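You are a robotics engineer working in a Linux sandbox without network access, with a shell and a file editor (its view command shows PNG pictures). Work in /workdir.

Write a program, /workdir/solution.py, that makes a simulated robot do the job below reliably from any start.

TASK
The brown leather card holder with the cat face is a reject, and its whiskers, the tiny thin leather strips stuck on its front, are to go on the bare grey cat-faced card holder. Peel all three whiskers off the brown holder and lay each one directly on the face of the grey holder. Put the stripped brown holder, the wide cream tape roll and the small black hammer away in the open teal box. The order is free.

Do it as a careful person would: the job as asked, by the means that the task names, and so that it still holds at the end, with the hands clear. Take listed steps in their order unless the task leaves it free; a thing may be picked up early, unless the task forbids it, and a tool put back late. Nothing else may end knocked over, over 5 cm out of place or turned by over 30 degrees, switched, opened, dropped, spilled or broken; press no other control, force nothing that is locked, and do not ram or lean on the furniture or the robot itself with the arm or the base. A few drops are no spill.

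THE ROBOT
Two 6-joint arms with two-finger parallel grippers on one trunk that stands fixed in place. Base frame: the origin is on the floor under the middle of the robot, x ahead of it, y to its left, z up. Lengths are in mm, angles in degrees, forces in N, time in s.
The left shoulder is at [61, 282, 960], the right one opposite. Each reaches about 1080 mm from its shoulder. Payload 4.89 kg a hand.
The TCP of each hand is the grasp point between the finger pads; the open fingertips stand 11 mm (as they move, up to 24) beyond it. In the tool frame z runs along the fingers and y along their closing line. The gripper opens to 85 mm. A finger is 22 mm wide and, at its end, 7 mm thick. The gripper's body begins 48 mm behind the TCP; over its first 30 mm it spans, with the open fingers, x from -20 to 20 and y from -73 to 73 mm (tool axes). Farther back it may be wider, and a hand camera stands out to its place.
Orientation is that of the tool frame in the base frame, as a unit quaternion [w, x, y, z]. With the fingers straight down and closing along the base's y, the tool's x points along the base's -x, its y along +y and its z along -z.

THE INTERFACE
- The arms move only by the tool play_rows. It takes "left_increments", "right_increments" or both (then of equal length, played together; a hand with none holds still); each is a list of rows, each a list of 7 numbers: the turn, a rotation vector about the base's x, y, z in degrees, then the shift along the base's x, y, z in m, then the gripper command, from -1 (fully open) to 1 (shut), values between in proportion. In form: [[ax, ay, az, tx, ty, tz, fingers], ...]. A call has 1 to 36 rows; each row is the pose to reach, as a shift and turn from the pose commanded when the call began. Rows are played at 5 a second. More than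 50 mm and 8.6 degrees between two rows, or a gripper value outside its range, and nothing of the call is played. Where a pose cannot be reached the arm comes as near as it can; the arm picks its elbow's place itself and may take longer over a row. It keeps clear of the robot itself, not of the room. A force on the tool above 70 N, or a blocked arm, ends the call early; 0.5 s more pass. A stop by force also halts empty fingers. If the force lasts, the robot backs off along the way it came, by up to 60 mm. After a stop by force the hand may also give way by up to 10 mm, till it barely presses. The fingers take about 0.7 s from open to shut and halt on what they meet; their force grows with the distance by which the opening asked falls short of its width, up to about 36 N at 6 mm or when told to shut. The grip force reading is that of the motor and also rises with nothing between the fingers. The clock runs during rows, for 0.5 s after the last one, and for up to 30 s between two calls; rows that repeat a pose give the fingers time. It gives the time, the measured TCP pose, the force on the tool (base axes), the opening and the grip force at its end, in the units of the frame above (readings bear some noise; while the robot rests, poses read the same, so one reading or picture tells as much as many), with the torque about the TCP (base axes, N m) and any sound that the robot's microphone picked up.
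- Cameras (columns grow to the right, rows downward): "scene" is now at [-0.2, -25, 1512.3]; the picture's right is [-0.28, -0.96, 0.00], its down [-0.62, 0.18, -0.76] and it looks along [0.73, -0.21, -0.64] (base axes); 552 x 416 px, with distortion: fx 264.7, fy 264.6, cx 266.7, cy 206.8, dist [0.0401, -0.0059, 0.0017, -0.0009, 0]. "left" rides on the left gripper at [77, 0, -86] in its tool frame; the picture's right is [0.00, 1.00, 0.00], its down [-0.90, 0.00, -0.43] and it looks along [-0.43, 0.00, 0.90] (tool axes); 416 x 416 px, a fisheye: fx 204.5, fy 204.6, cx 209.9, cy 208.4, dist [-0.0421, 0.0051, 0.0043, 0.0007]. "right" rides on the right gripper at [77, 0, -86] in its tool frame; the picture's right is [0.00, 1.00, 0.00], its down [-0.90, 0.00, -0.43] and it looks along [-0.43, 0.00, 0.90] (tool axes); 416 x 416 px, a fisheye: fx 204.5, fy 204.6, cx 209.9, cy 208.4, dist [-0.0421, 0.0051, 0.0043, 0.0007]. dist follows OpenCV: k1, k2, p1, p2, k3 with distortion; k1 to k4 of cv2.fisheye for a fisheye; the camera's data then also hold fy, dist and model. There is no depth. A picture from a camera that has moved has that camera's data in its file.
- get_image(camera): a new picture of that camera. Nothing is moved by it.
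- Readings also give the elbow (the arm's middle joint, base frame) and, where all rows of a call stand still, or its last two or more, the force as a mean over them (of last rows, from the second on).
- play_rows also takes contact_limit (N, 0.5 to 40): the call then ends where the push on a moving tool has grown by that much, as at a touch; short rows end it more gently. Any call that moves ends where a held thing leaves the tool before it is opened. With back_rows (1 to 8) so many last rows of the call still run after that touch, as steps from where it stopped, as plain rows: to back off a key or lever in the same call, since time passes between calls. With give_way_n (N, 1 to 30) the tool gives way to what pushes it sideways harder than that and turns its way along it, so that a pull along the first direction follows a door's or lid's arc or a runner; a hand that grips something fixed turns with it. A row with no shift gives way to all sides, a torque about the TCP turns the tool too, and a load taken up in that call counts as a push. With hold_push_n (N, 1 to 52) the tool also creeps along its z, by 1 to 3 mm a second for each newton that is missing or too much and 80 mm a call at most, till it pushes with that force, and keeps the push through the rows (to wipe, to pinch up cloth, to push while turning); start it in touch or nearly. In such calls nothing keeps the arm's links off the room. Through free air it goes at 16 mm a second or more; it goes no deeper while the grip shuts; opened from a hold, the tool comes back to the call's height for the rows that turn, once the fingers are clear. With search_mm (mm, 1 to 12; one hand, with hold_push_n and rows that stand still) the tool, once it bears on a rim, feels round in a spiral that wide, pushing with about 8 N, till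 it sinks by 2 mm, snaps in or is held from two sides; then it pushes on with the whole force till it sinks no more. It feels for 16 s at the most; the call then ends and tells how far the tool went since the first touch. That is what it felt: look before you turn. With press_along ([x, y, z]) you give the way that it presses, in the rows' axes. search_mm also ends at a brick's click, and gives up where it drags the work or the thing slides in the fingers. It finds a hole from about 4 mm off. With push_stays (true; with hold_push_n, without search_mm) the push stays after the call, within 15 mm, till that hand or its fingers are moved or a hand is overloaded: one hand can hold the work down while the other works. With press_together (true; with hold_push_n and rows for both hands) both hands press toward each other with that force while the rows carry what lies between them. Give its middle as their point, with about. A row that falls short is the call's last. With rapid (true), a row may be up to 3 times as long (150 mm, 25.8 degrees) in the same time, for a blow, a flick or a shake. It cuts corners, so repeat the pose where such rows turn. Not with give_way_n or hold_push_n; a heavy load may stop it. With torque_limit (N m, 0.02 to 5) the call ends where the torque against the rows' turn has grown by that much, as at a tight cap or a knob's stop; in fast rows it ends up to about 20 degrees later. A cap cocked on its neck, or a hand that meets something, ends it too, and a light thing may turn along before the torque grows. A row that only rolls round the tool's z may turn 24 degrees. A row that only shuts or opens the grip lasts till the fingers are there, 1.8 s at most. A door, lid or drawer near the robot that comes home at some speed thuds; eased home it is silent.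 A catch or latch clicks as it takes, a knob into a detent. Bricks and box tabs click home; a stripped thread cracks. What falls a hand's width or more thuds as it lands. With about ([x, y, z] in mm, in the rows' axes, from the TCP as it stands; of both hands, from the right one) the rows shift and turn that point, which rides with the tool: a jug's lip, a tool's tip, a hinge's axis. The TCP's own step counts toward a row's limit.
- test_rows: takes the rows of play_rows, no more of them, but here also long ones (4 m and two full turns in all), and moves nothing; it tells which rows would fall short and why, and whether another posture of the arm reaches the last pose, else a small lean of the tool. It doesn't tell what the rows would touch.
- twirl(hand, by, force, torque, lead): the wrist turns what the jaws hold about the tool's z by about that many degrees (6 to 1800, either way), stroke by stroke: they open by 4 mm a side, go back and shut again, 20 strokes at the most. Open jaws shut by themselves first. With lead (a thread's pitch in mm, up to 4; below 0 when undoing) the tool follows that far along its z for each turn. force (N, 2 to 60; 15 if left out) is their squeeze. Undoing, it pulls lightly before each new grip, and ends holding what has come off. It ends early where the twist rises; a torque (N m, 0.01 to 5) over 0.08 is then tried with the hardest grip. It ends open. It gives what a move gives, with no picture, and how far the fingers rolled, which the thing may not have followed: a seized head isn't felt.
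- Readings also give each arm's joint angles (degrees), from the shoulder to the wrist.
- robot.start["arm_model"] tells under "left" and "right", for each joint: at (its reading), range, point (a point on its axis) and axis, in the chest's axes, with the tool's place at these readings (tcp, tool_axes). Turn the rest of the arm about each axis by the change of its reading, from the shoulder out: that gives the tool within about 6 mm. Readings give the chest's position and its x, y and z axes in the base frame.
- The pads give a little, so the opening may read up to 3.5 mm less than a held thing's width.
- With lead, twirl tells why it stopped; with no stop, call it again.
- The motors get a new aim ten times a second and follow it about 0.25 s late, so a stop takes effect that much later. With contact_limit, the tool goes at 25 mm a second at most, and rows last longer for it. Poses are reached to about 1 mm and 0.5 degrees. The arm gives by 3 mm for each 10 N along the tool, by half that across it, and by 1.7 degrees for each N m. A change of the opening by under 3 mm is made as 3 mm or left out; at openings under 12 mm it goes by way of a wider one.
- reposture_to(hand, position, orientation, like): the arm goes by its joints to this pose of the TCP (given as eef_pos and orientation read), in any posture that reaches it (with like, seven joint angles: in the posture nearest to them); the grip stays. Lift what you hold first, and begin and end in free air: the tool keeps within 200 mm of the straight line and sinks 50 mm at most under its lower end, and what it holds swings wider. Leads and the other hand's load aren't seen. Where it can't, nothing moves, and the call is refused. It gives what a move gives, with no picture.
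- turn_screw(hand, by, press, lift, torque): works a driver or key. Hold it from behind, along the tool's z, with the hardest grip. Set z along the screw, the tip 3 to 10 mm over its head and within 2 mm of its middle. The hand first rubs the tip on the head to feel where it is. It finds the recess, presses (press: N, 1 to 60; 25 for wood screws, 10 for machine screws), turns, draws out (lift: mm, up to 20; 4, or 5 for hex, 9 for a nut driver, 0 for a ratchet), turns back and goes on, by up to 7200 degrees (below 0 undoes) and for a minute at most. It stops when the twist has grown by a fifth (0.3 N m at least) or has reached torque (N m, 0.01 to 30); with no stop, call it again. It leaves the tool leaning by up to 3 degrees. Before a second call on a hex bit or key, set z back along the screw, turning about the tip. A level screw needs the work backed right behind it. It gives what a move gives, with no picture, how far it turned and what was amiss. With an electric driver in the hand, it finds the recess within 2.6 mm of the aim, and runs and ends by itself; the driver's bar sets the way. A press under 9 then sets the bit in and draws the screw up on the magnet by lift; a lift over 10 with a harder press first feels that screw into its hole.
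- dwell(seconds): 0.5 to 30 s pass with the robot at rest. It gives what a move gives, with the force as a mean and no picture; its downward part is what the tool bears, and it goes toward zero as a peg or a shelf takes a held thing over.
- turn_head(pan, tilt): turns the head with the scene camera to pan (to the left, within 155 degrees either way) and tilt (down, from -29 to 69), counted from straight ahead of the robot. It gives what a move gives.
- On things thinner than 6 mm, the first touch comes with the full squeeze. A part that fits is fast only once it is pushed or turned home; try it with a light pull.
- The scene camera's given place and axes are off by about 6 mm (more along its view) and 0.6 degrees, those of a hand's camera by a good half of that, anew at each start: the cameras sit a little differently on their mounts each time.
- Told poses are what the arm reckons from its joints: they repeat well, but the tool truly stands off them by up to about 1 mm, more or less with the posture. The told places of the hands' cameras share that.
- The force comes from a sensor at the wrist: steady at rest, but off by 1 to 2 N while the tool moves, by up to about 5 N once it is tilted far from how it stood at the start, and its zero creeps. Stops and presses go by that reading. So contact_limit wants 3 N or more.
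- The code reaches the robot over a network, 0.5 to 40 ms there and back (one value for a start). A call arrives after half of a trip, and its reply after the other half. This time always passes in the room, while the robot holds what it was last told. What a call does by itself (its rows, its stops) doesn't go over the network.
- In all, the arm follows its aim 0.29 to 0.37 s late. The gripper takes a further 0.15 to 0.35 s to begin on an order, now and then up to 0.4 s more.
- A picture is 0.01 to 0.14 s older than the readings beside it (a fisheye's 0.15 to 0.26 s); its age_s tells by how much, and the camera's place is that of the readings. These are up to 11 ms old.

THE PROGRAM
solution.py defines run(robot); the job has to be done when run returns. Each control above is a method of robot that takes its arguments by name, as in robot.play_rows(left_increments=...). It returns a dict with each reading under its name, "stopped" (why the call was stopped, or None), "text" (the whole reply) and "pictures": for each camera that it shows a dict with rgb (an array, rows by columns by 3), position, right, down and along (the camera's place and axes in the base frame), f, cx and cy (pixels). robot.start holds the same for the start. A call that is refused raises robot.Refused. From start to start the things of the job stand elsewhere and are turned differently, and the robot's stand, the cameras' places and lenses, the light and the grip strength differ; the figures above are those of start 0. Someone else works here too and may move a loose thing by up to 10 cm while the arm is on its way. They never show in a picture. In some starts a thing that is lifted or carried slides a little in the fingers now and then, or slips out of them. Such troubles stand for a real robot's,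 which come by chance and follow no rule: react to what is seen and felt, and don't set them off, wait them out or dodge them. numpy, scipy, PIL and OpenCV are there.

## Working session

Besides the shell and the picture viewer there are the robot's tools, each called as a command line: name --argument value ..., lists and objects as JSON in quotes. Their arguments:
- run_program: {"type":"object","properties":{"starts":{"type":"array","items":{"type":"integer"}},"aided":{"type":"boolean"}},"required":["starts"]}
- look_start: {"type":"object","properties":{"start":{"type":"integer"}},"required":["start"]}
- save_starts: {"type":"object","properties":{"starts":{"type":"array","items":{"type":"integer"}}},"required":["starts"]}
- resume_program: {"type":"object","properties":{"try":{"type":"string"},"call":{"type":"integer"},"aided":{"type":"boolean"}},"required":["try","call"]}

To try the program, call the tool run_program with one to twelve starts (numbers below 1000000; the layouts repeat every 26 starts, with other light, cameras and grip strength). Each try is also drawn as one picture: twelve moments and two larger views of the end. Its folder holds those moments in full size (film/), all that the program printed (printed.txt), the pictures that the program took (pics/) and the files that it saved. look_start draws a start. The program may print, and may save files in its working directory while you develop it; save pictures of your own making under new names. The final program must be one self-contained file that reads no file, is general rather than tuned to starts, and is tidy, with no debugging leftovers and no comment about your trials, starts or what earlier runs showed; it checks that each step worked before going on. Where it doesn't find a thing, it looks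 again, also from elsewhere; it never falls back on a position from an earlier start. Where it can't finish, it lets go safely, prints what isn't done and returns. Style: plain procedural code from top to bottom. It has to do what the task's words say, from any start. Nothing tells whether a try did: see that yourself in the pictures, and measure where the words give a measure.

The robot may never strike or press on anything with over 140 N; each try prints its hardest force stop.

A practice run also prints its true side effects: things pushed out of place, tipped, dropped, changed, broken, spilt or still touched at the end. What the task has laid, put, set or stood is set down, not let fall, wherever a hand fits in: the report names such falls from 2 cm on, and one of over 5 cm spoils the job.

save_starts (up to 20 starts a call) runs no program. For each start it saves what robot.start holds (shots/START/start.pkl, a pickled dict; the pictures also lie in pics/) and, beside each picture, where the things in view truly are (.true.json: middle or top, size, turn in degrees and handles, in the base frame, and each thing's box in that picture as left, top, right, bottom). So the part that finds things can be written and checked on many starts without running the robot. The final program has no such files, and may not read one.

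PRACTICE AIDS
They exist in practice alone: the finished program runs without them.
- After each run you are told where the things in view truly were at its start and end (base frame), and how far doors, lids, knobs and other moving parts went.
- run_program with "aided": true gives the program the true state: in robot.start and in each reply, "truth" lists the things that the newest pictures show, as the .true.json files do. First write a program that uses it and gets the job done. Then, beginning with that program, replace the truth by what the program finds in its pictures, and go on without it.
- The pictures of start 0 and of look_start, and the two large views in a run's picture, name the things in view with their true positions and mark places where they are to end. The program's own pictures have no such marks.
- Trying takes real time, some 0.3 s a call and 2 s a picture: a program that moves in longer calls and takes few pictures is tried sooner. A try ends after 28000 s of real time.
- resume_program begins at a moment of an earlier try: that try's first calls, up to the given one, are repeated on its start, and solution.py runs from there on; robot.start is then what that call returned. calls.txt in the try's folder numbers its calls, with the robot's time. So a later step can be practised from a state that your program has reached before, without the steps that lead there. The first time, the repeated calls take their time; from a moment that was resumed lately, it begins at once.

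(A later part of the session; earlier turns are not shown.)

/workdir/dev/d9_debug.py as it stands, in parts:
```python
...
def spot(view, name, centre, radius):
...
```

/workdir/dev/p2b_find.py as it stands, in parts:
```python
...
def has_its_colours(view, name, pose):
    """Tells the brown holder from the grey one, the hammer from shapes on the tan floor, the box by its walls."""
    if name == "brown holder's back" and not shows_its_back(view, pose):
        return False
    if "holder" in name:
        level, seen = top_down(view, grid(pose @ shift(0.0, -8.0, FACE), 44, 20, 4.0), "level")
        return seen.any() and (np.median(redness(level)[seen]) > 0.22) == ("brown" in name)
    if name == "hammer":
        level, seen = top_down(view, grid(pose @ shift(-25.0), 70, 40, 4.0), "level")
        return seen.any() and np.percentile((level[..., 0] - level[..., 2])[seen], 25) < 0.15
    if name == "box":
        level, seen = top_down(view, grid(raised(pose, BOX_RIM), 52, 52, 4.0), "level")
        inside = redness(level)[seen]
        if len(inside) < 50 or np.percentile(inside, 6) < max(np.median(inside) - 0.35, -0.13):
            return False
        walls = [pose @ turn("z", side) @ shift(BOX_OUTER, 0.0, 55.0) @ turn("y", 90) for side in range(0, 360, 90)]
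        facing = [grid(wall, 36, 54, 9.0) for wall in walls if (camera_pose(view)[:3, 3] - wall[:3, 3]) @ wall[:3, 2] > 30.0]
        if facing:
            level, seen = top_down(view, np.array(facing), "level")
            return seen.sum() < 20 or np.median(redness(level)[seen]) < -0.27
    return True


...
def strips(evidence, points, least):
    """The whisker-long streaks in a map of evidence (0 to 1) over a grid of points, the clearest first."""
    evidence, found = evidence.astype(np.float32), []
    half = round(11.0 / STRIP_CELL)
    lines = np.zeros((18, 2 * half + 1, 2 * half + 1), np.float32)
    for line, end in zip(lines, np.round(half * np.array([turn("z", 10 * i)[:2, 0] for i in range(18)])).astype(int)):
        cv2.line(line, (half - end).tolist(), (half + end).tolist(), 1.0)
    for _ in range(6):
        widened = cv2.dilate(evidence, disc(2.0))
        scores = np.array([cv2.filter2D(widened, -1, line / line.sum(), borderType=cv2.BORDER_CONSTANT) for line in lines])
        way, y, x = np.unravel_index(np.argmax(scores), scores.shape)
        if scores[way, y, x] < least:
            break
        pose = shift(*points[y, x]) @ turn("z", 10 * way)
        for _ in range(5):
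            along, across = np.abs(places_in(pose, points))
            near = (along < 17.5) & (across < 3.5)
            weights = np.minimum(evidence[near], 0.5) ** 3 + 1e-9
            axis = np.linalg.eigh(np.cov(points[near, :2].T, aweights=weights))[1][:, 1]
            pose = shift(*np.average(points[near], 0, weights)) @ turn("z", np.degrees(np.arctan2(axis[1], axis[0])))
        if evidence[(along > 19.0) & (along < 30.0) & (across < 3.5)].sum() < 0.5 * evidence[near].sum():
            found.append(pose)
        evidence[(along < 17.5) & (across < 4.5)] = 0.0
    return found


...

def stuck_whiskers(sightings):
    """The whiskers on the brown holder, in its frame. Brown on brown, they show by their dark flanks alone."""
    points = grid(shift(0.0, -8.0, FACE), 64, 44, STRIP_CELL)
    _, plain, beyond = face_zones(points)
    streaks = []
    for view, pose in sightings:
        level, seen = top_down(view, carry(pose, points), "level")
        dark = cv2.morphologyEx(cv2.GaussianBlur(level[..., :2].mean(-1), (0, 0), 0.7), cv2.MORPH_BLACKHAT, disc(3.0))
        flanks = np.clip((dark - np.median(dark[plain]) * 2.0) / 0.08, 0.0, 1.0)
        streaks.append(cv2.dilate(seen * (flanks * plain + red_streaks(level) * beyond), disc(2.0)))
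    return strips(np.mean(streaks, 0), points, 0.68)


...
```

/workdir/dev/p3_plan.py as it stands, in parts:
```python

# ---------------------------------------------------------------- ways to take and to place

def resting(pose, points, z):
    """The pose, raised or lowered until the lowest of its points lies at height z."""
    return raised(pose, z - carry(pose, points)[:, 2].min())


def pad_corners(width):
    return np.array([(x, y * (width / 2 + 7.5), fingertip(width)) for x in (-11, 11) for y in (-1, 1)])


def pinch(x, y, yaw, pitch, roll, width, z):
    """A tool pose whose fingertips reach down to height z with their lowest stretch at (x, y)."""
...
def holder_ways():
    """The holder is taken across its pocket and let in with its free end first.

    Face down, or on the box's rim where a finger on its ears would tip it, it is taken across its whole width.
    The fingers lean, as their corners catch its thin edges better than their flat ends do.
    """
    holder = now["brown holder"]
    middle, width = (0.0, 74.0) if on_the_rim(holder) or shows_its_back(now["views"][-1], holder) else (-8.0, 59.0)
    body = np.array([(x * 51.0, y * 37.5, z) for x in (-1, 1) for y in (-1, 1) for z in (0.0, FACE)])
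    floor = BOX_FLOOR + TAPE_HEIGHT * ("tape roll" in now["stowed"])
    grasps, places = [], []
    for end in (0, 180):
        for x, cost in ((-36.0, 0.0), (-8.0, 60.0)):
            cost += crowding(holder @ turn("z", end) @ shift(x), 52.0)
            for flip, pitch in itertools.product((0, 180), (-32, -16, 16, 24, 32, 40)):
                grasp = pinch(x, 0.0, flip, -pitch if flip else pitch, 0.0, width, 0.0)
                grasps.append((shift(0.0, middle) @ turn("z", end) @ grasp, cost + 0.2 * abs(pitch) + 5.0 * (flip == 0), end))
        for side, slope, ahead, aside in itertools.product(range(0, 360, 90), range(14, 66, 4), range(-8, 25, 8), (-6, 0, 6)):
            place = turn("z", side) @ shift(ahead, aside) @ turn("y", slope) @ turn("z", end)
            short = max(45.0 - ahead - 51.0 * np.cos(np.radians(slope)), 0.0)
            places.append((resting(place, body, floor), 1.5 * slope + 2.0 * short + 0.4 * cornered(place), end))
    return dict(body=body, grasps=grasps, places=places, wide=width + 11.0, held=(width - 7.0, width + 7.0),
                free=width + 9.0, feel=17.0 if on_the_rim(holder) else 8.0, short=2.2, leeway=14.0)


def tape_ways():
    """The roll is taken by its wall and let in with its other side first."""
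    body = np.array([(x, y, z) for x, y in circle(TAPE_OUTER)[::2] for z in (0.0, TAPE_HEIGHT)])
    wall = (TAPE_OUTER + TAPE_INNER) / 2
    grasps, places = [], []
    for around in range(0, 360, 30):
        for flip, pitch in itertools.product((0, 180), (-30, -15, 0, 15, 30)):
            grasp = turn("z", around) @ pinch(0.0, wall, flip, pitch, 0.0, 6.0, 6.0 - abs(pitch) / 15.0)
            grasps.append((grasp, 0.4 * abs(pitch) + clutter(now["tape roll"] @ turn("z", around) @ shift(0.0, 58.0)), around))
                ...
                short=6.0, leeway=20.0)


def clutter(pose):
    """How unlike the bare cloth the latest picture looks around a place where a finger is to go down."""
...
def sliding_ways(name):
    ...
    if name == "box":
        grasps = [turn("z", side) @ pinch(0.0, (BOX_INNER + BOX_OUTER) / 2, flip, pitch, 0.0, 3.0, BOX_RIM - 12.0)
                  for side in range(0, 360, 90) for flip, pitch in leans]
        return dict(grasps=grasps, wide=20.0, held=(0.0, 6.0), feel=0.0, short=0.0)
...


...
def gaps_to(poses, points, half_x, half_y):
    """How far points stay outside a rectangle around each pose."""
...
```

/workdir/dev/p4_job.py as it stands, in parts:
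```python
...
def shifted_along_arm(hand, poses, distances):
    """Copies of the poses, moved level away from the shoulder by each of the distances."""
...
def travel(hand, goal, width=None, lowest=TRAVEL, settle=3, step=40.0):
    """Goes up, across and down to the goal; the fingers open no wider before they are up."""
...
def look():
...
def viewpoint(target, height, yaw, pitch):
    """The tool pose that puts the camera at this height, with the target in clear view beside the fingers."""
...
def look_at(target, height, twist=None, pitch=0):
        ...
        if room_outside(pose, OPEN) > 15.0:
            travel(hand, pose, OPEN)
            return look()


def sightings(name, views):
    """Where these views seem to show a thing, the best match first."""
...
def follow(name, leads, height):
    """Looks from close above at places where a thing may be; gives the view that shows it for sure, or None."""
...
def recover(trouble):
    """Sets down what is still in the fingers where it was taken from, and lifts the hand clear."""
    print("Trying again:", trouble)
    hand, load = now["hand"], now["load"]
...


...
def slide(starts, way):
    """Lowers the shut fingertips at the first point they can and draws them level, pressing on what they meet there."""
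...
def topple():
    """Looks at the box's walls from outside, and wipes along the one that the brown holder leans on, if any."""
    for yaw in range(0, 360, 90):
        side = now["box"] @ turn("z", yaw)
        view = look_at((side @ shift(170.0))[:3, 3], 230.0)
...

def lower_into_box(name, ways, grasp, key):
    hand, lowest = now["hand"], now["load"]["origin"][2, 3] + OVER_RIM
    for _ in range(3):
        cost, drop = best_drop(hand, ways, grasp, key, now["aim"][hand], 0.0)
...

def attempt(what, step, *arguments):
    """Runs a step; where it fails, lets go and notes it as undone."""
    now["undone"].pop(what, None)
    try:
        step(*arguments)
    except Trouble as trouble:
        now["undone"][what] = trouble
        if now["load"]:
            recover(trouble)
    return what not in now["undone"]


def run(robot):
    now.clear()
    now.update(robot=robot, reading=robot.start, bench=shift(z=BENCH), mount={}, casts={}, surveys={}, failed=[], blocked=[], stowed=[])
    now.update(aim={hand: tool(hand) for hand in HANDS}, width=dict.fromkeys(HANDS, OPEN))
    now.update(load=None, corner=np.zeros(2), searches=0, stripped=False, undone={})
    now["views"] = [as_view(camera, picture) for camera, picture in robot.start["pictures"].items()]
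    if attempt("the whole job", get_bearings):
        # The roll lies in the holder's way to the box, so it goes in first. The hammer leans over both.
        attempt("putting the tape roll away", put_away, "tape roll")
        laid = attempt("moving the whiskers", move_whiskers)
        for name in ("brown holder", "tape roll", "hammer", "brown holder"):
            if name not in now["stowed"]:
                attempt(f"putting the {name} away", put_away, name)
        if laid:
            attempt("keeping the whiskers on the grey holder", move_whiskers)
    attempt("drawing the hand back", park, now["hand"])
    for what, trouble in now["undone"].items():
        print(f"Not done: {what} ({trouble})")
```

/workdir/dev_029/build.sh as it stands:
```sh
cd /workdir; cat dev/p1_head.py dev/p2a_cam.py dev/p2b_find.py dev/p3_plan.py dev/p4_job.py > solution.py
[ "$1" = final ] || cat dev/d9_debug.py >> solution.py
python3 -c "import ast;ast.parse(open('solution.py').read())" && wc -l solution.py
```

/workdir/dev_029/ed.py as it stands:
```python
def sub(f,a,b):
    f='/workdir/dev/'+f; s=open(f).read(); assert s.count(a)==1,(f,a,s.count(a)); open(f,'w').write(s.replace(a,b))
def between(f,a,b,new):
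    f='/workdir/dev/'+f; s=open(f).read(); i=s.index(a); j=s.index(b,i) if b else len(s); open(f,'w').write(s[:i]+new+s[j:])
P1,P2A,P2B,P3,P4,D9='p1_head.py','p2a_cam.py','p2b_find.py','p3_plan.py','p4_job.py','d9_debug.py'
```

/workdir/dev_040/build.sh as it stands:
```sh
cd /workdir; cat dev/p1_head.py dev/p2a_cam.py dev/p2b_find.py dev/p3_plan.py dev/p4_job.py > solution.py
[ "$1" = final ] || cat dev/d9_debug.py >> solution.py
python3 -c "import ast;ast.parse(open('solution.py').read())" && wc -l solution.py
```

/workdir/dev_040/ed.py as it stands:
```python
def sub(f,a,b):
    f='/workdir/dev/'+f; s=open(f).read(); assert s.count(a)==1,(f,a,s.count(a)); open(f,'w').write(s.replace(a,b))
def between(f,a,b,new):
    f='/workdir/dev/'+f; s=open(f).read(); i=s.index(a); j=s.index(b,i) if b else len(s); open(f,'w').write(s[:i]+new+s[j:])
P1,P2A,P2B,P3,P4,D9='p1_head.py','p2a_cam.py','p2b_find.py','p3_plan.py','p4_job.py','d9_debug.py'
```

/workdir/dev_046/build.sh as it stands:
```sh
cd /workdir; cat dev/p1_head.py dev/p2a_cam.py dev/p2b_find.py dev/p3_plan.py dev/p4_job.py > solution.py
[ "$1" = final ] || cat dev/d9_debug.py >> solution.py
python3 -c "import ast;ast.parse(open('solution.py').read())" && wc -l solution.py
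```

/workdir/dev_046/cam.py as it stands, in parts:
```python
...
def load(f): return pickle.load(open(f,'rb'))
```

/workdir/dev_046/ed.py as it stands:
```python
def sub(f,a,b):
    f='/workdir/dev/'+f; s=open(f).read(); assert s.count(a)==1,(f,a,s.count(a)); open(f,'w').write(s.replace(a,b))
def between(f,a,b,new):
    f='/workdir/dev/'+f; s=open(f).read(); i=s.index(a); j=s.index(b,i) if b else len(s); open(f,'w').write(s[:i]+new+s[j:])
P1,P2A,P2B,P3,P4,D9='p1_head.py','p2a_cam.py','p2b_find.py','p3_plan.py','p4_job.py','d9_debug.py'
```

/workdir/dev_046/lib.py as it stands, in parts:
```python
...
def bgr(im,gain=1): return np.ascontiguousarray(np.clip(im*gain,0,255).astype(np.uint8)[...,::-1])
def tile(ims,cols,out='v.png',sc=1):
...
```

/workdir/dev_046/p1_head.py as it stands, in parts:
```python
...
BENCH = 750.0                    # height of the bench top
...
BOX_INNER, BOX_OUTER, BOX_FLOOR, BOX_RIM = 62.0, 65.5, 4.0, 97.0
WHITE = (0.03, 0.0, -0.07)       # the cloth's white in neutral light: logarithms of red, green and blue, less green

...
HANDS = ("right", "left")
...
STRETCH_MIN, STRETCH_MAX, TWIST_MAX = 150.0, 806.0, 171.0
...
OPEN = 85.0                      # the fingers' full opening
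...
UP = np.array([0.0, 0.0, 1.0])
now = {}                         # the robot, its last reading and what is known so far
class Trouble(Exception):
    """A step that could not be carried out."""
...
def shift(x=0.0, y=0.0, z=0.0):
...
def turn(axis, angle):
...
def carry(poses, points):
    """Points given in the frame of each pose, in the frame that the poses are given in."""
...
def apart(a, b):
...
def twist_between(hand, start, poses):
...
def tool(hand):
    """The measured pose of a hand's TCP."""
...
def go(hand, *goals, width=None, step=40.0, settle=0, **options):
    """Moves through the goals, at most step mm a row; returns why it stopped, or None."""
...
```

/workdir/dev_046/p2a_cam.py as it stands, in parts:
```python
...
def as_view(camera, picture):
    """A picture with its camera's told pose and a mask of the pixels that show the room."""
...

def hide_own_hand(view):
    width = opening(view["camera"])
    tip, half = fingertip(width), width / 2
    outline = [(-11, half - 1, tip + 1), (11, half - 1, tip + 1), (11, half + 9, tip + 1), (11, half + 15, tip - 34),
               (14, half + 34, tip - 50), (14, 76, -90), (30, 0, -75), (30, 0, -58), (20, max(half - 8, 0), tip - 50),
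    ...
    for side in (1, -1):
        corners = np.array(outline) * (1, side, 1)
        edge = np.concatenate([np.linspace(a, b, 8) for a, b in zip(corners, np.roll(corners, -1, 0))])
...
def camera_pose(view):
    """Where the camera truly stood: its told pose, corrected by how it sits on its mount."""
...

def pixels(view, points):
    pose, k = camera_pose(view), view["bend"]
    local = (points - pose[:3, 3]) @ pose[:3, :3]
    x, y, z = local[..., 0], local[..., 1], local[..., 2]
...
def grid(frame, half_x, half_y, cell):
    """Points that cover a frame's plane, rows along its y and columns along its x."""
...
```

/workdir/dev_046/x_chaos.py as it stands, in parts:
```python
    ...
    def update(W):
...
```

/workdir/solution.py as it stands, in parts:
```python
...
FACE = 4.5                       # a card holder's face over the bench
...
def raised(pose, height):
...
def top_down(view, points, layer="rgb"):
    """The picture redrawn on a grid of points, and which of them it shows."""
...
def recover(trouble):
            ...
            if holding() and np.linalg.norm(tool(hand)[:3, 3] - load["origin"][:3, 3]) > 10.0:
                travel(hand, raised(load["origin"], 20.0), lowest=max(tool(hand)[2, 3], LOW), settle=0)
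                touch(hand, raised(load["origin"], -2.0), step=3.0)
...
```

```bash
cd /workdir; python3 - <<'E'
exec(open('dev/ed.py').read())
sub(P4,'''raised(load["origin"], 20.0)''','''raised(load["origin"], 25.0)''')
E
sh dev/build.sh final; awk 'length>120{print FILENAME":"FNR": "length": "$0}' dev/p[1-4]*.py | sed 's#dev/##' ; python3 -m pyflakes solution.py 2>&1 | head; python3 - <<'E'
import re,ast
s=open('/workdir/solution.py').read(); t=ast.parse(s)
names=[n.name for n in t.body if isinstance(n,(ast.FunctionDef,ast.ClassDef))]
for n in t.body:
    if isinstance(n,ast.Assign):
        for x in ast.walk(n.targets[0]):
            if isinstance(x,ast.Name): names.append(x.id)
print('unused',[n for n in names if len(re.findall(r'\b'+n+r'\b',s))<2])
for f in t.body:
    if isinstance(f,ast.FunctionDef):
        st={x.id for x in ast.walk(f) if isinstance(x,ast.Name) and isinstance(x.ctx,ast.Store)}|{a.arg for a in f.args.args}
        ld={x.id for x in ast.walk(f) if isinstance(x,ast.Name) and isinstance(x.ctx,ast.Load)}
        if st-ld-{'_'}: print(f.name,'unused local',st-ld-{'_'})
        if st&set(names): print(f.name,'shadows',st&set(names))
print('no doc',[f.name for f in t.body if isinstance(f,ast.FunctionDef) and not ast.get_docstring(f) and f.end_lineno-f.lineno>5])
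E
```

```text
1626 solution.py
p2a_cam.py:132: 121:     """How far apart pairs of rays meet the bench; the numbers hold the mount's offset and turn, and each view's turn."""
p2b_find.py:124: 125:         facing = [grid(wall, 36, 54, 9.0) for wall in walls if (camera_pose(view)[:3, 3] - wall[:3, 3]) @ wall[:3, 2] > 30.0]
p2b_find.py:178: 123:         scores = np.array([cv2.filter2D(widened, -1, line / line.sum(), borderType=cv2.BORDER_CONSTANT) for line in lines])
p3_plan.py:43: 126:                 grasps.append((shift(0.0, middle) @ turn("z", end) @ grasp, cost + 0.2 * abs(pitch) + 5.0 * (flip == 0), end))
p3_plan.py:44: 126:         for side, slope, ahead, aside in itertools.product(range(0, 360, 90), range(14, 66, 4), range(-8, 25, 8), (-6, 0, 6)):
p3_plan.py:60: 127:             grasps.append((grasp, 0.4 * abs(pitch) + clutter(now["tape roll"] @ turn("z", around) @ shift(0.0, 58.0)), around))
p3_plan.py:98: 128:     for corner, slope, gap, roll in itertools.product(range(45, 360, 90), (35, 40, 45, 52, 60), (40, 46, 54, 72), (-20, 0, 20)):
p3_plan.py:287: 126:     costs += 0.15 * np.abs((yaw + 90) % 180 - 90) + 0.2 * np.maximum(twist_between(hand, now["aim"][hand], drops) - 40.0, 0.0)
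p4_job.py:94: 122:     poses = shifted_along_arm(hand, np.array([viewpoint(target, height + more, *rest) for more, *rest in choices]), pulls)
p4_job.py:146: 122:     view = follow(name, [now[name]] if name in now else sightings(name, now["views"][:3] + now["views"][3:][-4:]), height)
p4_job.py:191: 129:     hidden = np.maximum(np.degrees(np.arctan2(-x, z)) - 19.0, 0.0) + np.maximum(np.degrees(np.arctan2(np.abs(y), z)) - 15.0, 0.0)
p4_job.py:407: 123:         go(hand, now["aim"][hand], shift(*way) @ now["aim"][hand], step=4.0, hold_push_n=6.0, press_along=[0.0, 0.0, -1.0])
p4_job.py:416: 121:     return np.array([gaps_to(now["box"], points, BOX_OUTER, BOX_OUTER), gaps_to(now["grey holder"], points, 51.0, 37.0)])
p4_job.py:420: 124:     """Slides a thing that the fingers can't get around towards open ground, only a little if it touches the grey holder."""
p4_job.py:426: 122:     slide(carry(pose, np.array([(middle + x, 0.0, 0.0) for x in (0, -15, 15, -30, 30)])), length * ways[np.argmin(costs)])
p4_job.py:539: 122:         fits = [spot(view, "tape roll in the box", now["box"][:3, 3] + height * UP, 24.0) for height in (6.0, 14.0, 26.0)]
p4_job.py:607: 125:     towards = [pose[:3, 3] - near for pose in sightings("box", now["views"][:3]) if apart(pose, now["brown holder"]) > 100.0]
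p4_job.py:615: 121:     spares = {hand: min(STRETCH_MAX - stretch.max(), stretch.min() - STRETCH_MIN) for hand, stretch in stretches.items()}
p4_job.py:647: 136:     now.update(robot=robot, reading=robot.start, bench=shift(z=BENCH), mount={}, casts={}, surveys={}, failed=[], blocked=[], stowed=[])
python3.13: No module named pyflakes
unused ['run']
hide_own_hand shadows {'outline'}
stuck_whiskers shadows {'sightings'}
no doc ['hide_own_hand', 'pixels', 'lower_into_box', 'run']
```

```bash
cd /workdir; python3 - <<'E'
exec(open('dev/ed.py').read())
# cameras
sub(P2A,'''"""How far apart pairs of rays meet the bench; the numbers hold the mount's offset and turn, and each view's turn."""''',
 '''"""How far apart pairs of rays meet the bench, given the mount's offset and turn and each view's own turn."""''')
sub(P2A,'''def hide_own_hand(view):
    width''','''def hide_own_hand(view):
    """Masks the fingers, the gripper's body and what it holds."""
    width''')
sub(P2A,'''    outline = [(-11, half - 1''','''    profile = [(-11, half - 1''')
sub(P2A,'''np.array(outline) * (1, side, 1)''','''np.array(profile) * (1, side, 1)''')
sub(P2A,'''def pixels(view, points):
''','''def pixels(view, points):
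    """Where points of the base frame show in a view."""
''')
# finding
sub(P2B,'''        facing = [grid(wall, 36, 54, 9.0) for wall in walls if (camera_pose(view)[:3, 3] - wall[:3, 3]) @ wall[:3, 2] > 30.0]
''','''        eye = camera_pose(view)[:3, 3]
        facing = [grid(wall, 36, 54, 9.0) for wall in walls if (eye - wall[:3, 3]) @ wall[:3, 2] > 30.0]
''')
sub(P2B,'''(half + end).tolist(), 1.0)
''','''(half + end).tolist(), 1.0)
        line /= line.sum()
''')
sub(P2B,'''cv2.filter2D(widened, -1, line / line.sum(), borderType''','''cv2.filter2D(widened, -1, line, borderType''')
sub(P2B,'''def stuck_whiskers(sightings):''','''def stuck_whiskers(looks):''')
sub(P2B,'''    for view, pose in sightings:''','''    for view, pose in looks:''')
# plans
sub(P3,'''# ---------------------------------------------------------------- ways to take and to place
''','''# ---------------------------------------------------------------- ways to take and to place
#
# The ways of a thing are a dict of:
#   body     points on it, in its own frame
#   grasps   tool poses in its frame, each with a cost and a key
#   places   its poses in the box's frame, each with a cost and the key of the grasps that suit it
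#   wide, held, free   the opening before the grasp, the openings that show it held, the opening that lets it go
#   feel, short        how far below the grasp the fingers feel for the ground, and how far above it they may stop
#   leeway   how far above its place in the box it may come to rest without a push
''')
sub(P3,'''                grasp = pinch(x, 0.0, flip, -pitch if flip else pitch, 0.0, width, 0.0)
                grasps.append((shift(0.0, middle) @ turn("z", end) @ grasp, cost + 0.2 * abs(pitch) + 5.0 * (flip == 0), end))
        for side, slope, ahead, aside in itertools.product(range(0, 360, 90), range(14, 66, 4), range(-8, 25, 8), (-6, 0, 6)):
''','''                grasp = turn("z", end) @ pinch(x, 0.0, flip, -pitch if flip else pitch, 0.0, width, 0.0)
                grasps.append((shift(0.0, middle) @ grasp, cost + 0.2 * abs(pitch) + 5.0 * (flip == 0), end))
        for side, slope, ahead, aside in itertools.product(SIDES, range(14, 66, 4), range(-8, 25, 8), (-6, 0, 6)):
''')
sub(P3,'''    for around in range(0, 360, 30):
''','''    for around in range(0, 360, 30):
        cost = clutter(now["tape roll"] @ turn("z", around) @ shift(0.0, 58.0))
''')
sub(P3,'''0.4 * abs(pitch) + clutter(now["tape roll"] @ turn("z", around) @ shift(0.0, 58.0)), around))''','''cost + 0.4 * abs(pitch), around))''')
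sub(P3,'''in itertools.product(range(45, 360, 90), (35, 40, 45, 52, 60), (40, 46, 54, 72), (-20, 0, 20)):
        head = turn("z", corner) @''','''in itertools.product(SIDES, (35, 40, 45, 52, 60), (40, 46, 54, 72), (-20, 0, 20)):
        head = turn("z", side + 45) @''')
sub(P3,'''for corner, slope, gap, roll in''','''for side, slope, gap, roll in''')
sub(P3,'''for side in range(0, 360, 90) for flip, pitch in leans]''','''for side in SIDES for flip, pitch in leans]''')
sub(P2B,'''turn("y", 90) for side in range(0, 360, 90)]''','''turn("y", 90) for side in SIDES]''')
sub(P4,'''    for yaw in range(0, 360, 90):
        side =''','''    for yaw in SIDES:
        side =''')
sub(P1,'''WHITE = (0.03''','''SIDES = (0, 90, 180, 270)        # the ways in which the box's walls face, in its frame
WHITE = (0.03''')
sub(P3,'''    costs += 0.15 * np.abs((yaw + 90) % 180 - 90) + 0.2 * np.maximum(twist_between(hand, now["aim"][hand], drops) - 40.0, 0.0)
''','''    costs += 0.15 * np.abs((yaw + 90) % 180 - 90)
    costs += 0.2 * np.maximum(twist_between(hand, now["aim"][hand], drops) - 40.0, 0.0)
''')
# job
sub(P4,'''    poses = shifted_along_arm(hand, np.array([viewpoint(target, height + more, *rest) for more, *rest in choices]), pulls)
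''','''    poses = np.array([viewpoint(target, height + more, yaw, lean) for more, yaw, lean in choices])
    poses = shifted_along_arm(hand, poses, pulls)
''')
sub(P4,'''            travel(hand, pose, OPEN)
            return look()
''','''            travel(hand, pose, OPEN)
            return look()
    raise Trouble("the hand has no room to look from")
''')
sub(P4,'''    view = follow(name, [now[name]] if name in now else sightings(name, now["views"][:3] + now["views"][3:][-4:]), height)
''','''    leads = [now[name]] if name in now else sightings(name, now["views"][:3] + now["views"][3:][-4:])
    view = follow(name, leads, height)
''')
sub(P4,'''    hidden = np.maximum(np.degrees(np.arctan2(-x, z)) - 19.0, 0.0) + np.maximum(np.degrees(np.arctan2(np.abs(y), z)) - 15.0, 0.0)
''','''    below, aside = np.degrees(np.arctan2(-x, z)), np.degrees(np.arctan2(np.abs(y), z))
    hidden = np.maximum(below - 19.0, 0.0) + np.maximum(aside - 15.0, 0.0)
''')
sub(P4,'''        go(hand, now["aim"][hand], shift(*way) @ now["aim"][hand], step=4.0, hold_push_n=6.0, press_along=[0.0, 0.0, -1.0])
''','''        here = now["aim"][hand]
        go(hand, here, shift(*way) @ here, step=4.0, hold_push_n=6.0, press_along=[0.0, 0.0, -1.0])
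''')
sub(P4,'''    return np.array([gaps_to(now["box"], points, BOX_OUTER, BOX_OUTER), gaps_to(now["grey holder"], points, 51.0, 37.0)])
''','''    return np.array([gaps_to(now["box"], points, BOX_OUTER, BOX_OUTER),
                     gaps_to(now["grey holder"], points, 51.0, 37.0)])
''')
sub(P4,'''"""Slides a thing that the fingers can't get around towards open ground, only a little if it touches the grey holder."""''',
 '''"""Slides a thing that the fingers can't get around towards open ground; less far if it is at the grey holder."""''')
sub(P4,'''    slide(carry(pose, np.array([(middle + x, 0.0, 0.0) for x in (0, -15, 15, -30, 30)])), length * ways[np.argmin(costs)])
''','''    starts = carry(pose, np.array([(middle + x, 0.0, 0.0) for x in (0, -15, 15, -30, 30)]))
    slide(starts, length * ways[np.argmin(costs)])
''')
sub(P4,'''        fits = [spot(view, "tape roll in the box", now["box"][:3, 3] + height * UP, 24.0) for height in (6.0, 14.0, 26.0)]
        return max(match for _, match in fits) > 0.4
''','''        centres = [now["box"][:3, 3] + height * UP for height in (6.0, 14.0, 26.0)]
        return max(spot(view, "tape roll in the box", centre, 24.0)[1] for centre in centres) > 0.4
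''')
sub(P4,'''    towards = [pose[:3, 3] - near for pose in sightings("box", now["views"][:3]) if apart(pose, now["brown holder"]) > 100.0]
''','''    boxes = sightings("box", now["views"][:3])
    towards = [box[:3, 3] - near for box in boxes if apart(box, now["brown holder"]) > 100.0]
''')
sub(P4,'''    spares = {hand: min(STRETCH_MAX - stretch.max(), stretch.min() - STRETCH_MIN) for hand, stretch in stretches.items()}
''','''    spares = {hand: min(STRETCH_MAX - stretches[hand].max(), stretches[hand].min() - STRETCH_MIN) for hand in HANDS}
''')
sub(P4,'''def lower_into_box(name, ways, grasp, key):
''','''def lower_into_box(name, ways, grasp, key):
    """Carries the held thing over the box, lowers it until it rests and lets go."""
''')
between(P4,'def attempt(what',None,'''def attempt(what, step, *arguments):
    """Runs a step; where it fails for whatever reason, lets go and notes it as undone."""
    now["undone"].pop(what, None)
    try:
        step(*arguments)
    except Exception as trouble:
        now["undone"][what] = trouble
        if now["load"]:
            recover(trouble)
    return what not in now["undone"]


def begin(robot):
    """Sets up what is known at the start. Each thing's pose is added under its name once it is found."""
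    now.clear()
    now.update(robot=robot, reading=robot.start, bench=shift(z=BENCH))
    now.update(
        aim={hand: tool(hand) for hand in HANDS},    # the commanded poses
        width=dict.fromkeys(HANDS, OPEN),            # the commanded openings
        load=None,                                   # what the working hand holds
        mount={}, casts={}, surveys={},              # for each camera: its seat, its colour casts, its first views
        failed=[],                                   # picks that gave no hold
        blocked=[],                                  # places in the box that a thing did not get down to
        corner=np.zeros(2),                          # the way to the corner kept for the hammer's head
        searches=0,                                  # vain searches for a fallen whisker
        stripped=False, stowed=[], undone={})
    now["views"] = [as_view(camera, picture) for camera, picture in robot.start["pictures"].items()]


def run(robot):
    """Does the job and prints whatever is left undone."""
    begin(robot)
    if attempt("the whole job", get_bearings):
        # The roll lies in the holder's way to the box, so it goes in first. The hammer leans over both.
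        attempt("putting the tape roll away", put_away, "tape roll")
        laid = attempt("moving the whiskers", move_whiskers)
        for name in ("brown holder", "tape roll", "hammer", "brown holder"):
            if name not in now["stowed"]:
                attempt(f"putting the {name} away", put_away, name)
        if laid:
            attempt("keeping the whiskers on the grey holder", move_whiskers)
    attempt("drawing the hand back", park, now["hand"])
    for what, trouble in now["undone"].items():
        print(f"Not done: {what} ({trouble})")
''')
sub(P4,'''    print("Trying again:", trouble)''','''    print("Backing off:", trouble)''')
E
sh dev/build.sh final; awk 'length>120{print FILENAME":"FNR": "length": "$0}' dev/p[1-4]*.py | sed 's#dev/##'; cat dev/t_story.py; cat dev/t_end.py; ls runs/045_start71/pics | tail -4
```

```text
1664 solution.py
import re,sys,glob
for f in sorted(sum([glob.glob(f'/workdir/runs/{p}*/log.txt') for p in sys.argv[1:]],[])):
    print('==',f.split('/')[-2]); known={}; out=''
    for l in open(f):
        if 'TROUBLE' in l: out+='\n%s ! %s'%(l[:6],re.sub(r'stopped in row.*hand\): ','',l[15:].strip())[:44])
        if 'take_whisker/set_fingers' in l or 'take/set_fingers' in l: out+=' <%s w%s>'%(l[:4].strip(),re.search(r' w ([\d.]+)',l)[1])
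        if 'LOOK' in l and '\n' in out:
            for n,c,y,t in eval('['+l.split(' [',1)[1]):
                k=(n[:9],round(c[0]/6),round(c[1]/6))
                odd=c[2]<745 or (t or 0)>12
                if 'whi' in n or 'crook' in n:
                    if c[2]<762 and (odd or c[2]<755) and k not in known: known[k]=1; out+=' W(%d %d %d t%d)'%(*c,t)
                elif ('brown cat' in n or 'ham' in n) and 'follow' in l and k not in known: known[k]=1; out+=' %s(%d %d %d t%d)'%('H' if 'ham' in n else 'B',*c,t or 0)
    print(out)
exec(open('/workdir/dev/lib.py').read())
ims=[]; rows=[]
for r in sorted(sum([glob.glob(f'/workdir/runs/{p}*') for p in sys.argv[1:]],[])):
    fs=sorted(glob.glob(r+'/*.pkl'),key=os.path.getmtime); fs=sorted(fs,key=lambda f:int(os.path.basename(f).split('_')[0]))
    g=[f for f in fs if 'on_grey-locate-follow' in f][-1]; d=pickle.load(open(g,'rb')); now['mount']=d['now']['mount']; v=load(g)
    im=bgr(top_down(v,grid(d['now']['grey holder']@shift(0,0,FACE),66,50,0.55))[0][::-1],1.3); cv2.putText(im,r.split('/')[-1],(3,14),0,0.5,(0,0,255),1); ims.append(im)
    best=None
    for f in fs:
        if 'is_in_box-locate' in f:
            d=pickle.load(open(f,'rb'))
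            if apart(d['tool'],d['now']['box'])<140: best=f
    d=pickle.load(open(best,'rb')); now['mount']=d['now']['mount']; v=load(best)
    rows.append(bgr(top_down(v,grid(d['now']['box']@shift(0,0,70),90,90,0.75))[0][::-1],1.5))
tile(ims+rows,len(ims))
195_right.json
195_right.png
197_right.json
197_right.png
```

run_program --starts '[78,79,80,81,82,83]'

```text
start 78: the program ran to its end; ended at 383 s after 192 calls; force stops 0; side effects: none; picture: runs/053_start78/film.png
truly, at the start (base frame, mm): cat card holder middle [720.0, -13.0, 753.0], turned -59.0 degrees; brown cat holder middle [609.0, 114.0, 753.0], turned -45.0 degrees; double-sided tape roll middle [773.0, 143.0, 762.0], turned -45.0 degrees; small hammer middle [910.0, -201.0, 758.0], turned -134.0 degrees; folded leather liner sheet middle [684.0, 378.0, 759.0], its own corners [[446.0, 404.0, 758.0], [448.0, 400.0, 757.0], [664.0, 616.0, 757.0], [661.0, 619.0, 759.0]], 52% lying open; folded faux leather middle [697.0, 373.0, 758.0], its own corners [[565.0, 293.0, 761.0], [447.0, 399.0, 754.0], [664.0, 616.0, 755.0], [661.0, 619.0, 761.0]], 59% lying open; leather offcut middle [498.0, 238.0, 752.0], turned -45.0 degrees; faux leather sheet middle [695.0, 377.0, 753.0], its own corners [[462.0, 408.0, 753.0], [722.0, 136.0, 753.0], [928.0, 352.0, 753.0], [667.0, 613.0, 753.0]], 100% lying open; leather offcut middle [483.0, 236.0, 752.0], turned -45.0 degrees; faux leather sheet middle [695.0, 376.0, 751.0], its own corners [[463.0, 409.0, 751.0], [722.0, 132.0, 751.0], [930.0, 350.0, 751.0], [667.0, 613.0, 751.0]], 100% lying open; leather offcut middle [487.0, 220.0, 752.0], turned -45.0 degrees; leather offcut middle [457.0, 280.0, 751.0], turned -45.0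 degrees; leather offcut middle [463.0, 223.0, 750.0], turned -45.0 degrees; leather offcut middle [445.0, 244.0, 751.0], turned -45.0 degrees; tape liner scrap middle [425.0, 261.0, 752.0], turned -45.0 degrees; leather offcut middle [424.0, 271.0, 751.0], turned -45.0 degrees
truly, at the end (base frame, mm): cat card holder middle [721.0, -14.0, 753.0], turned -59.0 degrees; brown cat holder middle [870.0, 9.0, 781.0], turned -40.0 degrees; gift box top [876.0, 25.0, 754.0], turned -45.0 degrees; double-sided tape roll middle [903.0, 24.0, 763.0], turned -73.0 degrees; small hammer middle [886.0, 26.0, 802.0], turned -1.0 degrees; folded leather liner sheet middle [684.0, 378.0, 758.0], its own corners [[446.0, 404.0, 758.0], [448.0, 400.0, 757.0], [664.0, 616.0, 757.0], [661.0, 619.0, 759.0]], 52% lying open; folded faux leather middle [697.0, 373.0, 758.0], its own corners [[565.0, 293.0, 761.0], [447.0, 399.0, 754.0], [664.0, 616.0, 755.0], [661.0, 619.0, 761.0]], 59% lying open; faux leather sheet middle [695.0, 377.0, 753.0], its own corners [[462.0, 408.0, 753.0], [722.0, 136.0, 753.0], [928.0, 352.0, 753.0], [667.0, 613.0, 753.0]], 100% lying open
truly, parts that move: table drawer slides from 0 (shut) to 280 (open) mm: 0 at the start, 0 to 0 on the way, 0 at the end
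Backing off: stopped in row 9 (left hand): the held thing left the tool; the commanded pose is now the measured one
Backing off: the hammer did not get down into the box

start 79: the program ran to its end; ended at 268 s after 129 calls; force stops 0; side effects: none; picture: runs/053_start79/film.png
truly, at the start (base frame, mm): cat card holder middle [650.0, -155.0, 753.0], turned -59.0 degrees; brown cat holder middle [538.0, -27.0, 753.0], turned -45.0 degrees; double-sided tape roll middle [703.0, 1.0, 762.0], turned -45.0 degrees; small hammer middle [850.0, -360.0, 758.0], turned -78.0 degrees; folded leather liner sheet middle [614.0, 237.0, 759.0], its own corners [[375.0, 262.0, 758.0], [377.0, 259.0, 757.0], [593.0, 475.0, 757.0], [591.0, 477.0, 759.0]], 52% lying open; leather offcut middle [428.0, 97.0, 752.0], turned -45.0 degrees; folded faux leather middle [626.0, 232.0, 758.0], its own corners [[494.0, 151.0, 761.0], [376.0, 258.0, 754.0], [593.0, 475.0, 755.0], [590.0, 477.0, 761.0]], 59% lying open; faux leather sheet middle [624.0, 236.0, 753.0], its own corners [[391.0, 267.0, 753.0], [651.0, -5.0, 753.0], [858.0, 210.0, 753.0], [596.0, 472.0, 753.0]], 100% lying open; leather offcut middle [416.0, 79.0, 752.0], turned -45.0 degrees; leather offcut middle [412.0, 95.0, 752.0], turned -45.0 degrees; faux leather sheet middle [625.0, 234.0, 751.0], its own corners [[392.0, 267.0, 751.0], [651.0, -9.0, 751.0], [859.0, 208.0, 751.0], [596.0, 472.0, 751.0]], 100% lying open; leather offcut middle [392.0, 82.0, 750.0], turned -45.0 degrees; leather offcut middle [386.0, 138.0, 751.0], turned -45.0 degrees; leather offcut middle [375.0, 103.0, 751.0], turned -45.0 degrees; thread wisp middle [353.0, 110.0, 750.0], turned -45.0 degrees; tape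 liner scrap middle [355.0, 119.0, 752.0], turned -45.0 degrees
truly, at the end (base frame, mm): cat card holder middle [650.0, -155.0, 753.0], turned -59.0 degrees; brown cat holder middle [811.0, -119.0, 786.0], turned -45.0 degrees; double-sided tape roll middle [803.0, -144.0, 763.0], turned 18.0 degrees; small hammer middle [803.0, -126.0, 800.0], turned -91.0 degrees
truly, parts that move: table drawer slides from 0 (shut) to 280 (open) mm: 0 at the start, 0 to 0 on the way, 0 at the end

start 80: the program ran to its end; ended at 278 s after 131 calls; force stops 0; side effects: none; picture: runs/053_start80/film.png
truly, at the start (base frame, mm): cat card holder middle [685.0, -119.0, 753.0], turned -59.0 degrees; brown cat holder middle [574.0, 8.0, 753.0], turned -45.0 degrees; double-sided tape roll middle [738.0, 37.0, 762.0], turned -45.0 degrees; small hammer middle [823.0, -289.0, 758.0], turned -149.0 degrees; leather offcut middle [463.0, 132.0, 752.0], turned -45.0 degrees; leather offcut middle [447.0, 130.0, 752.0], turned -45.0 degrees; leather offcut middle [451.0, 114.0, 752.0], turned -45.0 degrees; leather offcut middle [422.0, 174.0, 751.0], turned -45.0 degrees; leather offcut middle [428.0, 117.0, 750.0], turned -45.0 degrees; leather offcut middle [410.0, 138.0, 751.0], turned -45.0 degrees; folded leather liner sheet middle [649.0, 272.0, 759.0], its own corners [[411.0, 298.0, 758.0], [413.0, 294.0, 757.0], [628.0, 510.0, 757.0], [626.0, 513.0, 759.0]], 52% lying open; thread wisp middle [389.0, 145.0, 750.0], turned -45.0 degrees; tape liner scrap middle [390.0, 155.0, 752.0], turned -45.0 degrees; leather offcut middle [388.0, 165.0, 751.0], turned -45.0 degrees; folded faux leather middle [662.0, 267.0, 758.0], its own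 corners [[529.0, 187.0, 761.0], [411.0, 293.0, 754.0], [628.0, 510.0, 755.0], [626.0, 513.0, 761.0]], 59% lying open; faux leather sheet middle [659.0, 271.0, 753.0], its own corners [[427.0, 302.0, 753.0], [687.0, 30.0, 753.0], [893.0, 245.0, 753.0], [631.0, 507.0, 753.0]], 100% lying open
truly, at the end (base frame, mm): cat card holder middle [686.0, -120.0, 753.0], turned -59.0 degrees; brown cat holder middle [846.0, -85.0, 787.0], turned -41.0 degrees; double-sided tape roll middle [838.0, -107.0, 763.0], turned -13.0 degrees; small hammer middle [837.0, -91.0, 801.0], turned -90.0 degrees
truly, parts that move: table drawer slides from 0 (shut) to 280 (open) mm: 0 at the start, 0 to 0 on the way, 0 at the end

start 81: the program ran to its end; ended at 270 s after 129 calls; force stops 0; side effects: none; picture: runs/053_start81/film.png
truly, at the start (base frame, mm): cat card holder middle [350.0, -469.0, 753.0], turned -104.0 degrees; brown cat holder middle [361.0, -300.0, 753.0], turned -90.0 degrees; gift box top [485.0, -550.0, 754.0], turned -90.0 degrees; double-sided tape roll middle [498.0, -396.0, 762.0], turned -90.0 degrees; small hammer middle [286.0, -677.0, 758.0], turned 78.0 degrees; gift box middle [485.0, -550.0, 798.0], turned -90.0 degrees; leather offcut middle [371.0, -75.0, 751.0], turned -90.0 degrees; tape liner scrap middle [335.0, -67.0, 752.0], turned -90.0 degrees; leather offcut middle [341.0, -58.0, 751.0], turned -90.0 degrees; leather offcut middle [338.0, -92.0, 751.0], turned -90.0 degrees; leather offcut middle [358.0, -124.0, 752.0], turned -90.0 degrees; thread wisp middle [328.0, -72.0, 750.0], turned -90.0 degrees; leather offcut middle [371.0, -134.0, 752.0], turned -90.0 degrees; leather offcut middle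 [335.0, -120.0, 750.0], turned -90.0 degrees; leather offcut middle [350.0, -138.0, 752.0], turned -90.0 degrees; folded leather liner sheet middle [601.0, -167.0, 759.0], its own corners [[451.0, 20.0, 758.0], [450.0, 16.0, 757.0], [755.0, 16.0, 757.0], [755.0, 20.0, 759.0]], 52% lying open
truly, at the end (base frame, mm): cat card holder middle [350.0, -469.0, 753.0], turned -104.0 degrees; brown cat holder middle [478.0, -556.0, 789.0], turned -171.0 degrees; double-sided tape roll middle [466.0, -533.0, 763.0], turned -100.0 degrees; small hammer middle [480.0, -545.0, 803.0], turned 135.0 degrees; gift box middle [485.0, -550.0, 798.0], turned -90.0 degrees; leather patch middle [613.0, -596.0, 756.0], turned -75.0 degrees; thread spool middle [521.0, -682.0, 774.0], turned -122.0 degrees; leather thread caddy middle [519.0, -694.0, 781.0], turned -90.0 degrees; six-prong pricking iron middle [496.0, -712.0, 768.0], turned -4.0 degrees
truly, parts that move: table drawer slides from 0 (shut) to 280 (open) mm: 0 at the start, 0 to 0 on the way, 0 at the end; rivet press ram slides from 0 (shut) to 26 (open) mm: -0 at the start, -0 to -0 on the way, -0 at the end

start 82: the program ran to its end; ended at 279 s after 131 calls; force stops 0; side effects: none; picture: runs/053_start82/film.png
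truly, at the start (base frame, mm): cat card holder middle [720.0, -84.0, 753.0], turned -59.0 degrees; brown cat holder middle [609.0, 43.0, 753.0], turned -45.0 degrees; double-sided tape roll middle [773.0, 72.0, 762.0], turned -45.0 degrees; small hammer middle [944.0, -326.0, 758.0], turned -111.0 degrees; leather offcut middle [498.0, 167.0, 752.0], turned -45.0 degrees; leather offcut middle [487.0, 150.0, 752.0], turned -45.0 degrees; leather offcut middle [483.0, 166.0, 752.0], turned -45.0 degrees; leather offcut middle [463.0, 152.0, 750.0], turned -45.0 degrees; leather offcut middle [445.0, 174.0, 751.0], turned -45.0 degrees; leather offcut middle [457.0, 209.0, 751.0], turned -45.0 degrees; thread wisp middle [424.0, 181.0, 750.0], turned -45.0 degrees; tape liner scrap middle [425.0, 190.0, 752.0], turned -45.0 degrees; leather offcut middle [424.0, 200.0, 751.0], turned -45.0 degrees; folded leather liner sheet middle [684.0, 307.0, 759.0], its own corners [[446.0, 333.0, 758.0], [448.0, 330.0, 757.0], [664.0, 545.0, 757.0], [661.0, 548.0, 759.0]], 52% lying open; folded faux leather middle [697.0, 302.0, 758.0], its own corners [[565.0, 222.0, 761.0], [447.0, 328.0, 754.0], [664.0, 545.0, 755.0], [661.0, 548.0, 761.0]], 59% lying open; faux leather sheet middle [695.0, 307.0, 753.0], its own corners [[462.0, 338.0, 753.0], [722.0, 65.0, 753.0], [928.0, 281.0, 753.0], [667.0, 542.0, 753.0]], 100% lying open
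truly, at the end (base frame, mm): cat card holder middle [721.0, -84.0, 753.0], turned -59.0 degrees; brown cat holder middle [885.0, -38.0, 776.0], turned -50.0 degrees; double-sided tape roll middle [879.0, -43.0, 763.0], turned -168.0 degrees; small hammer middle [882.0, -48.0, 803.0], turned 2.0 degrees
truly, parts that move: table drawer slides from 0 (shut) to 280 (open) mm: 0 at the start, 0 to 0 on the way, 0 at the end; rivet press ram slides from 0 (shut) to 26 (open) mm: -0 at the start, -0 to -0 on the way, -0 at the end

start 83: the program ran to its end; ended at 314 s after 150 calls; force stops 0; side effects: none; picture: runs/053_start83/film.png
truly, at the start (base frame, mm): cat card holder middle [756.0, -49.0, 753.0], turned -59.0 degrees; brown cat holder middle [645.0, 79.0, 753.0], turned -45.0 degrees; double-sided tape roll middle [809.0, 108.0, 762.0], turned -45.0 degrees; small hammer middle [941.0, -238.0, 758.0], turned 177.0 degrees; leather offcut middle [518.0, 201.0, 752.0], turned -45.0 degrees; leather offcut middle [534.0, 203.0, 752.0], turned -45.0 degrees; leather offcut middle [493.0, 244.0, 751.0], turned -45.0 degrees; leather offcut middle [481.0, 209.0, 751.0], turned -45.0 degrees; tape liner scrap middle [461.0, 225.0, 752.0], turned -45.0 degrees; leather offcut middle [522.0, 185.0, 752.0], turned -45.0 degrees; leather offcut middle [459.0, 236.0, 751.0], turned -45.0 degrees; leather offcut middle [498.0, 188.0, 750.0], turned -45.0 degrees; thread wisp middle [459.0, 216.0, 750.0], turned -45.0 degrees
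truly, at the end (base frame, mm): crooked brown whisker middle [757.0, -78.0, 756.0], turned -30.0 degrees; cat card holder middle [756.0, -49.0, 753.0], turned -59.0 degrees; brown whisker middle [745.0, -23.0, 756.0], turned -59.0 degrees; brown whisker middle [725.0, -36.0, 756.0], turned 122.0 degrees; brown cat holder middle [915.0, -3.0, 792.0], turned -139.0 degrees; gift box top [909.0, -13.0, 754.0], turned -45.0 degrees; double-sided tape roll middle [910.0, 14.0, 763.0], turned -69.0 degrees; small hammer middle [909.0, -4.0, 802.0], turned 91.0 degrees
truly, parts that move: table drawer slides from 0 (shut) to 280 (open) mm: 0 at the start, 0 to 0 on the way, 0 at the end
```

```bash
cd /workdir; cp solution.py dev/solution_053.py; cat runs/053_start78/pics/$(ls runs/053_start78/pics | grep json | tail -1) | head -c 700; echo; cat > dev/t_fin.py <<'E'
"""end states of final-build runs from their saved pictures"""
exec(open('/workdir/dev/lib.py').read())
ims=[]; rows=[]
def view(f):
    j=json.load(open(f[:-3]+'json')); j['rgb']=cv2.imread(f)[...,::-1]
    j.setdefault('f',j.get('fx')); now['casts']={}
    v=as_view('x',j); return v
for r in sorted(sum([glob.glob(f'/workdir/runs/{p}*') for p in sys.argv[1:]],[])):
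    fs=sorted(glob.glob(r+'/pics/*.png'),key=lambda f:int(os.path.basename(f).split('_')[0]))
    def best(name,fs,h):
        for f in fs[::-1]:
            v=view(f); e=camera_pose(v); d=e[:3,2]*0.85+np.array([0,0,-0.5])
            if (e[2,3]-BENCH>240)!=(name=='box'): continue
            c=e[:3,3]+e[:3,2]*(BENCH-e[2,3])/e[2,2]*0.5; c[2]=BENCH
            p,m=spot(v,name,c,110.)
            if m>0.7: return v,p
    v,p=best('grey holder',fs,0)
    im=bgr(top_down(v,grid(p@shift(0,0,FACE),66,50,0.55))[0][::-1],1.3); cv2.putText(im,r.split('/')[-1],(3,14),0,0.5,(0,0,255),1); ims.append(im)
    v,p=best('box',fs,0)
    rows.append(bgr(top_down(v,grid(p@shift(0,0,70),90,90,0.75))[0][::-1],1.5))
tile(ims+rows,len(ims))
E
python3 dev/t_fin.py 053
```

```text
{"position": [695.2, -20.8, 900.5], "right": [-0.2568, 0.9664, -0.0012], "down": [0.8714, 0.2321, 0.4323], "along": [0.418, 0.1101, -0.9018], "f": 204.5, "cx": 209.9, "cy": 208.4, "fy": 204.6, "dist": [-0.0421, 0.0051, 0.0043, 0.0007], "model": "fisheye", "age_s": 0.191}Traceback (most recent call last):
  File "/workdir/dev/t_fin.py", line 19, in <module>
    v,p=best('box',fs,0)
    ^^^
TypeError: cannot unpack non-iterable NoneType object
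```

View /workdir/v.png

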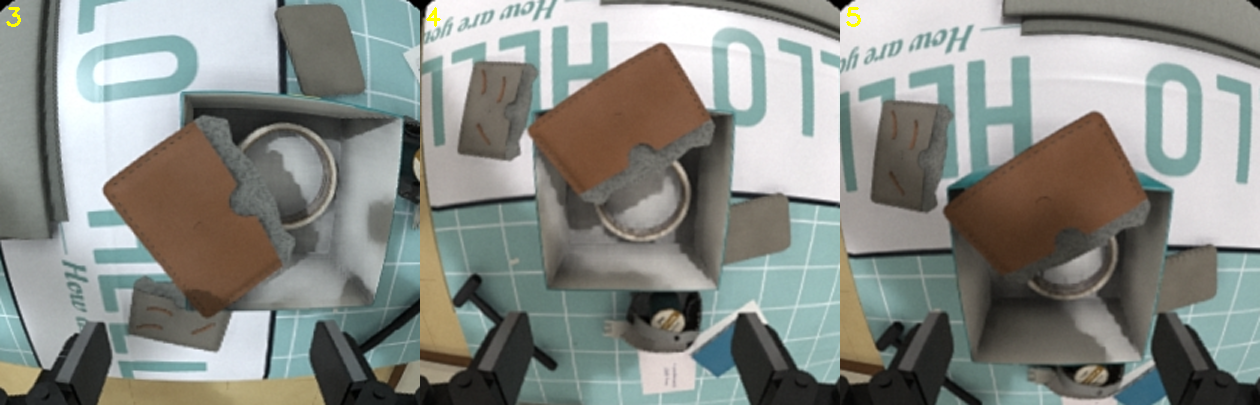

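```bash
cd /workdir; cat > dev/t_fin.py <<'E'
"""end states of final-build runs from their saved pictures"""
exec(open('/workdir/dev/lib.py').read())
ims=[]; rows=[]
for r in sorted(sum([glob.glob(f'/workdir/runs/{p}*') for p in sys.argv[1:]],[])):
    fs=sorted(glob.glob(r+'/pics/*.png'),key=lambda f:int(os.path.basename(f).split('_')[0]))
    z=lambda f:json.load(open(f[:-3]+'json'))['position'][2]-BENCH
    im=cv2.resize(cv2.imread(fs[-1])[85:235,135:285],(250,250),interpolation=cv2.INTER_CUBIC); cv2.putText(im,r.split('/')[-1],(3,14),0,0.5,(0,0,255),1); ims.append(im)
    f=[f for f in fs if z(f)>286][-1]
    rows.append(cv2.resize(cv2.imread(f)[50:270,100:320],(250,250),interpolation=cv2.INTER_CUBIC))
tile([cv2.convertScaleAbs(i,alpha=1.25) for i in ims+rows],len(ims))
E
python3 dev/t_fin.py 053
```

```text
(no output)
```

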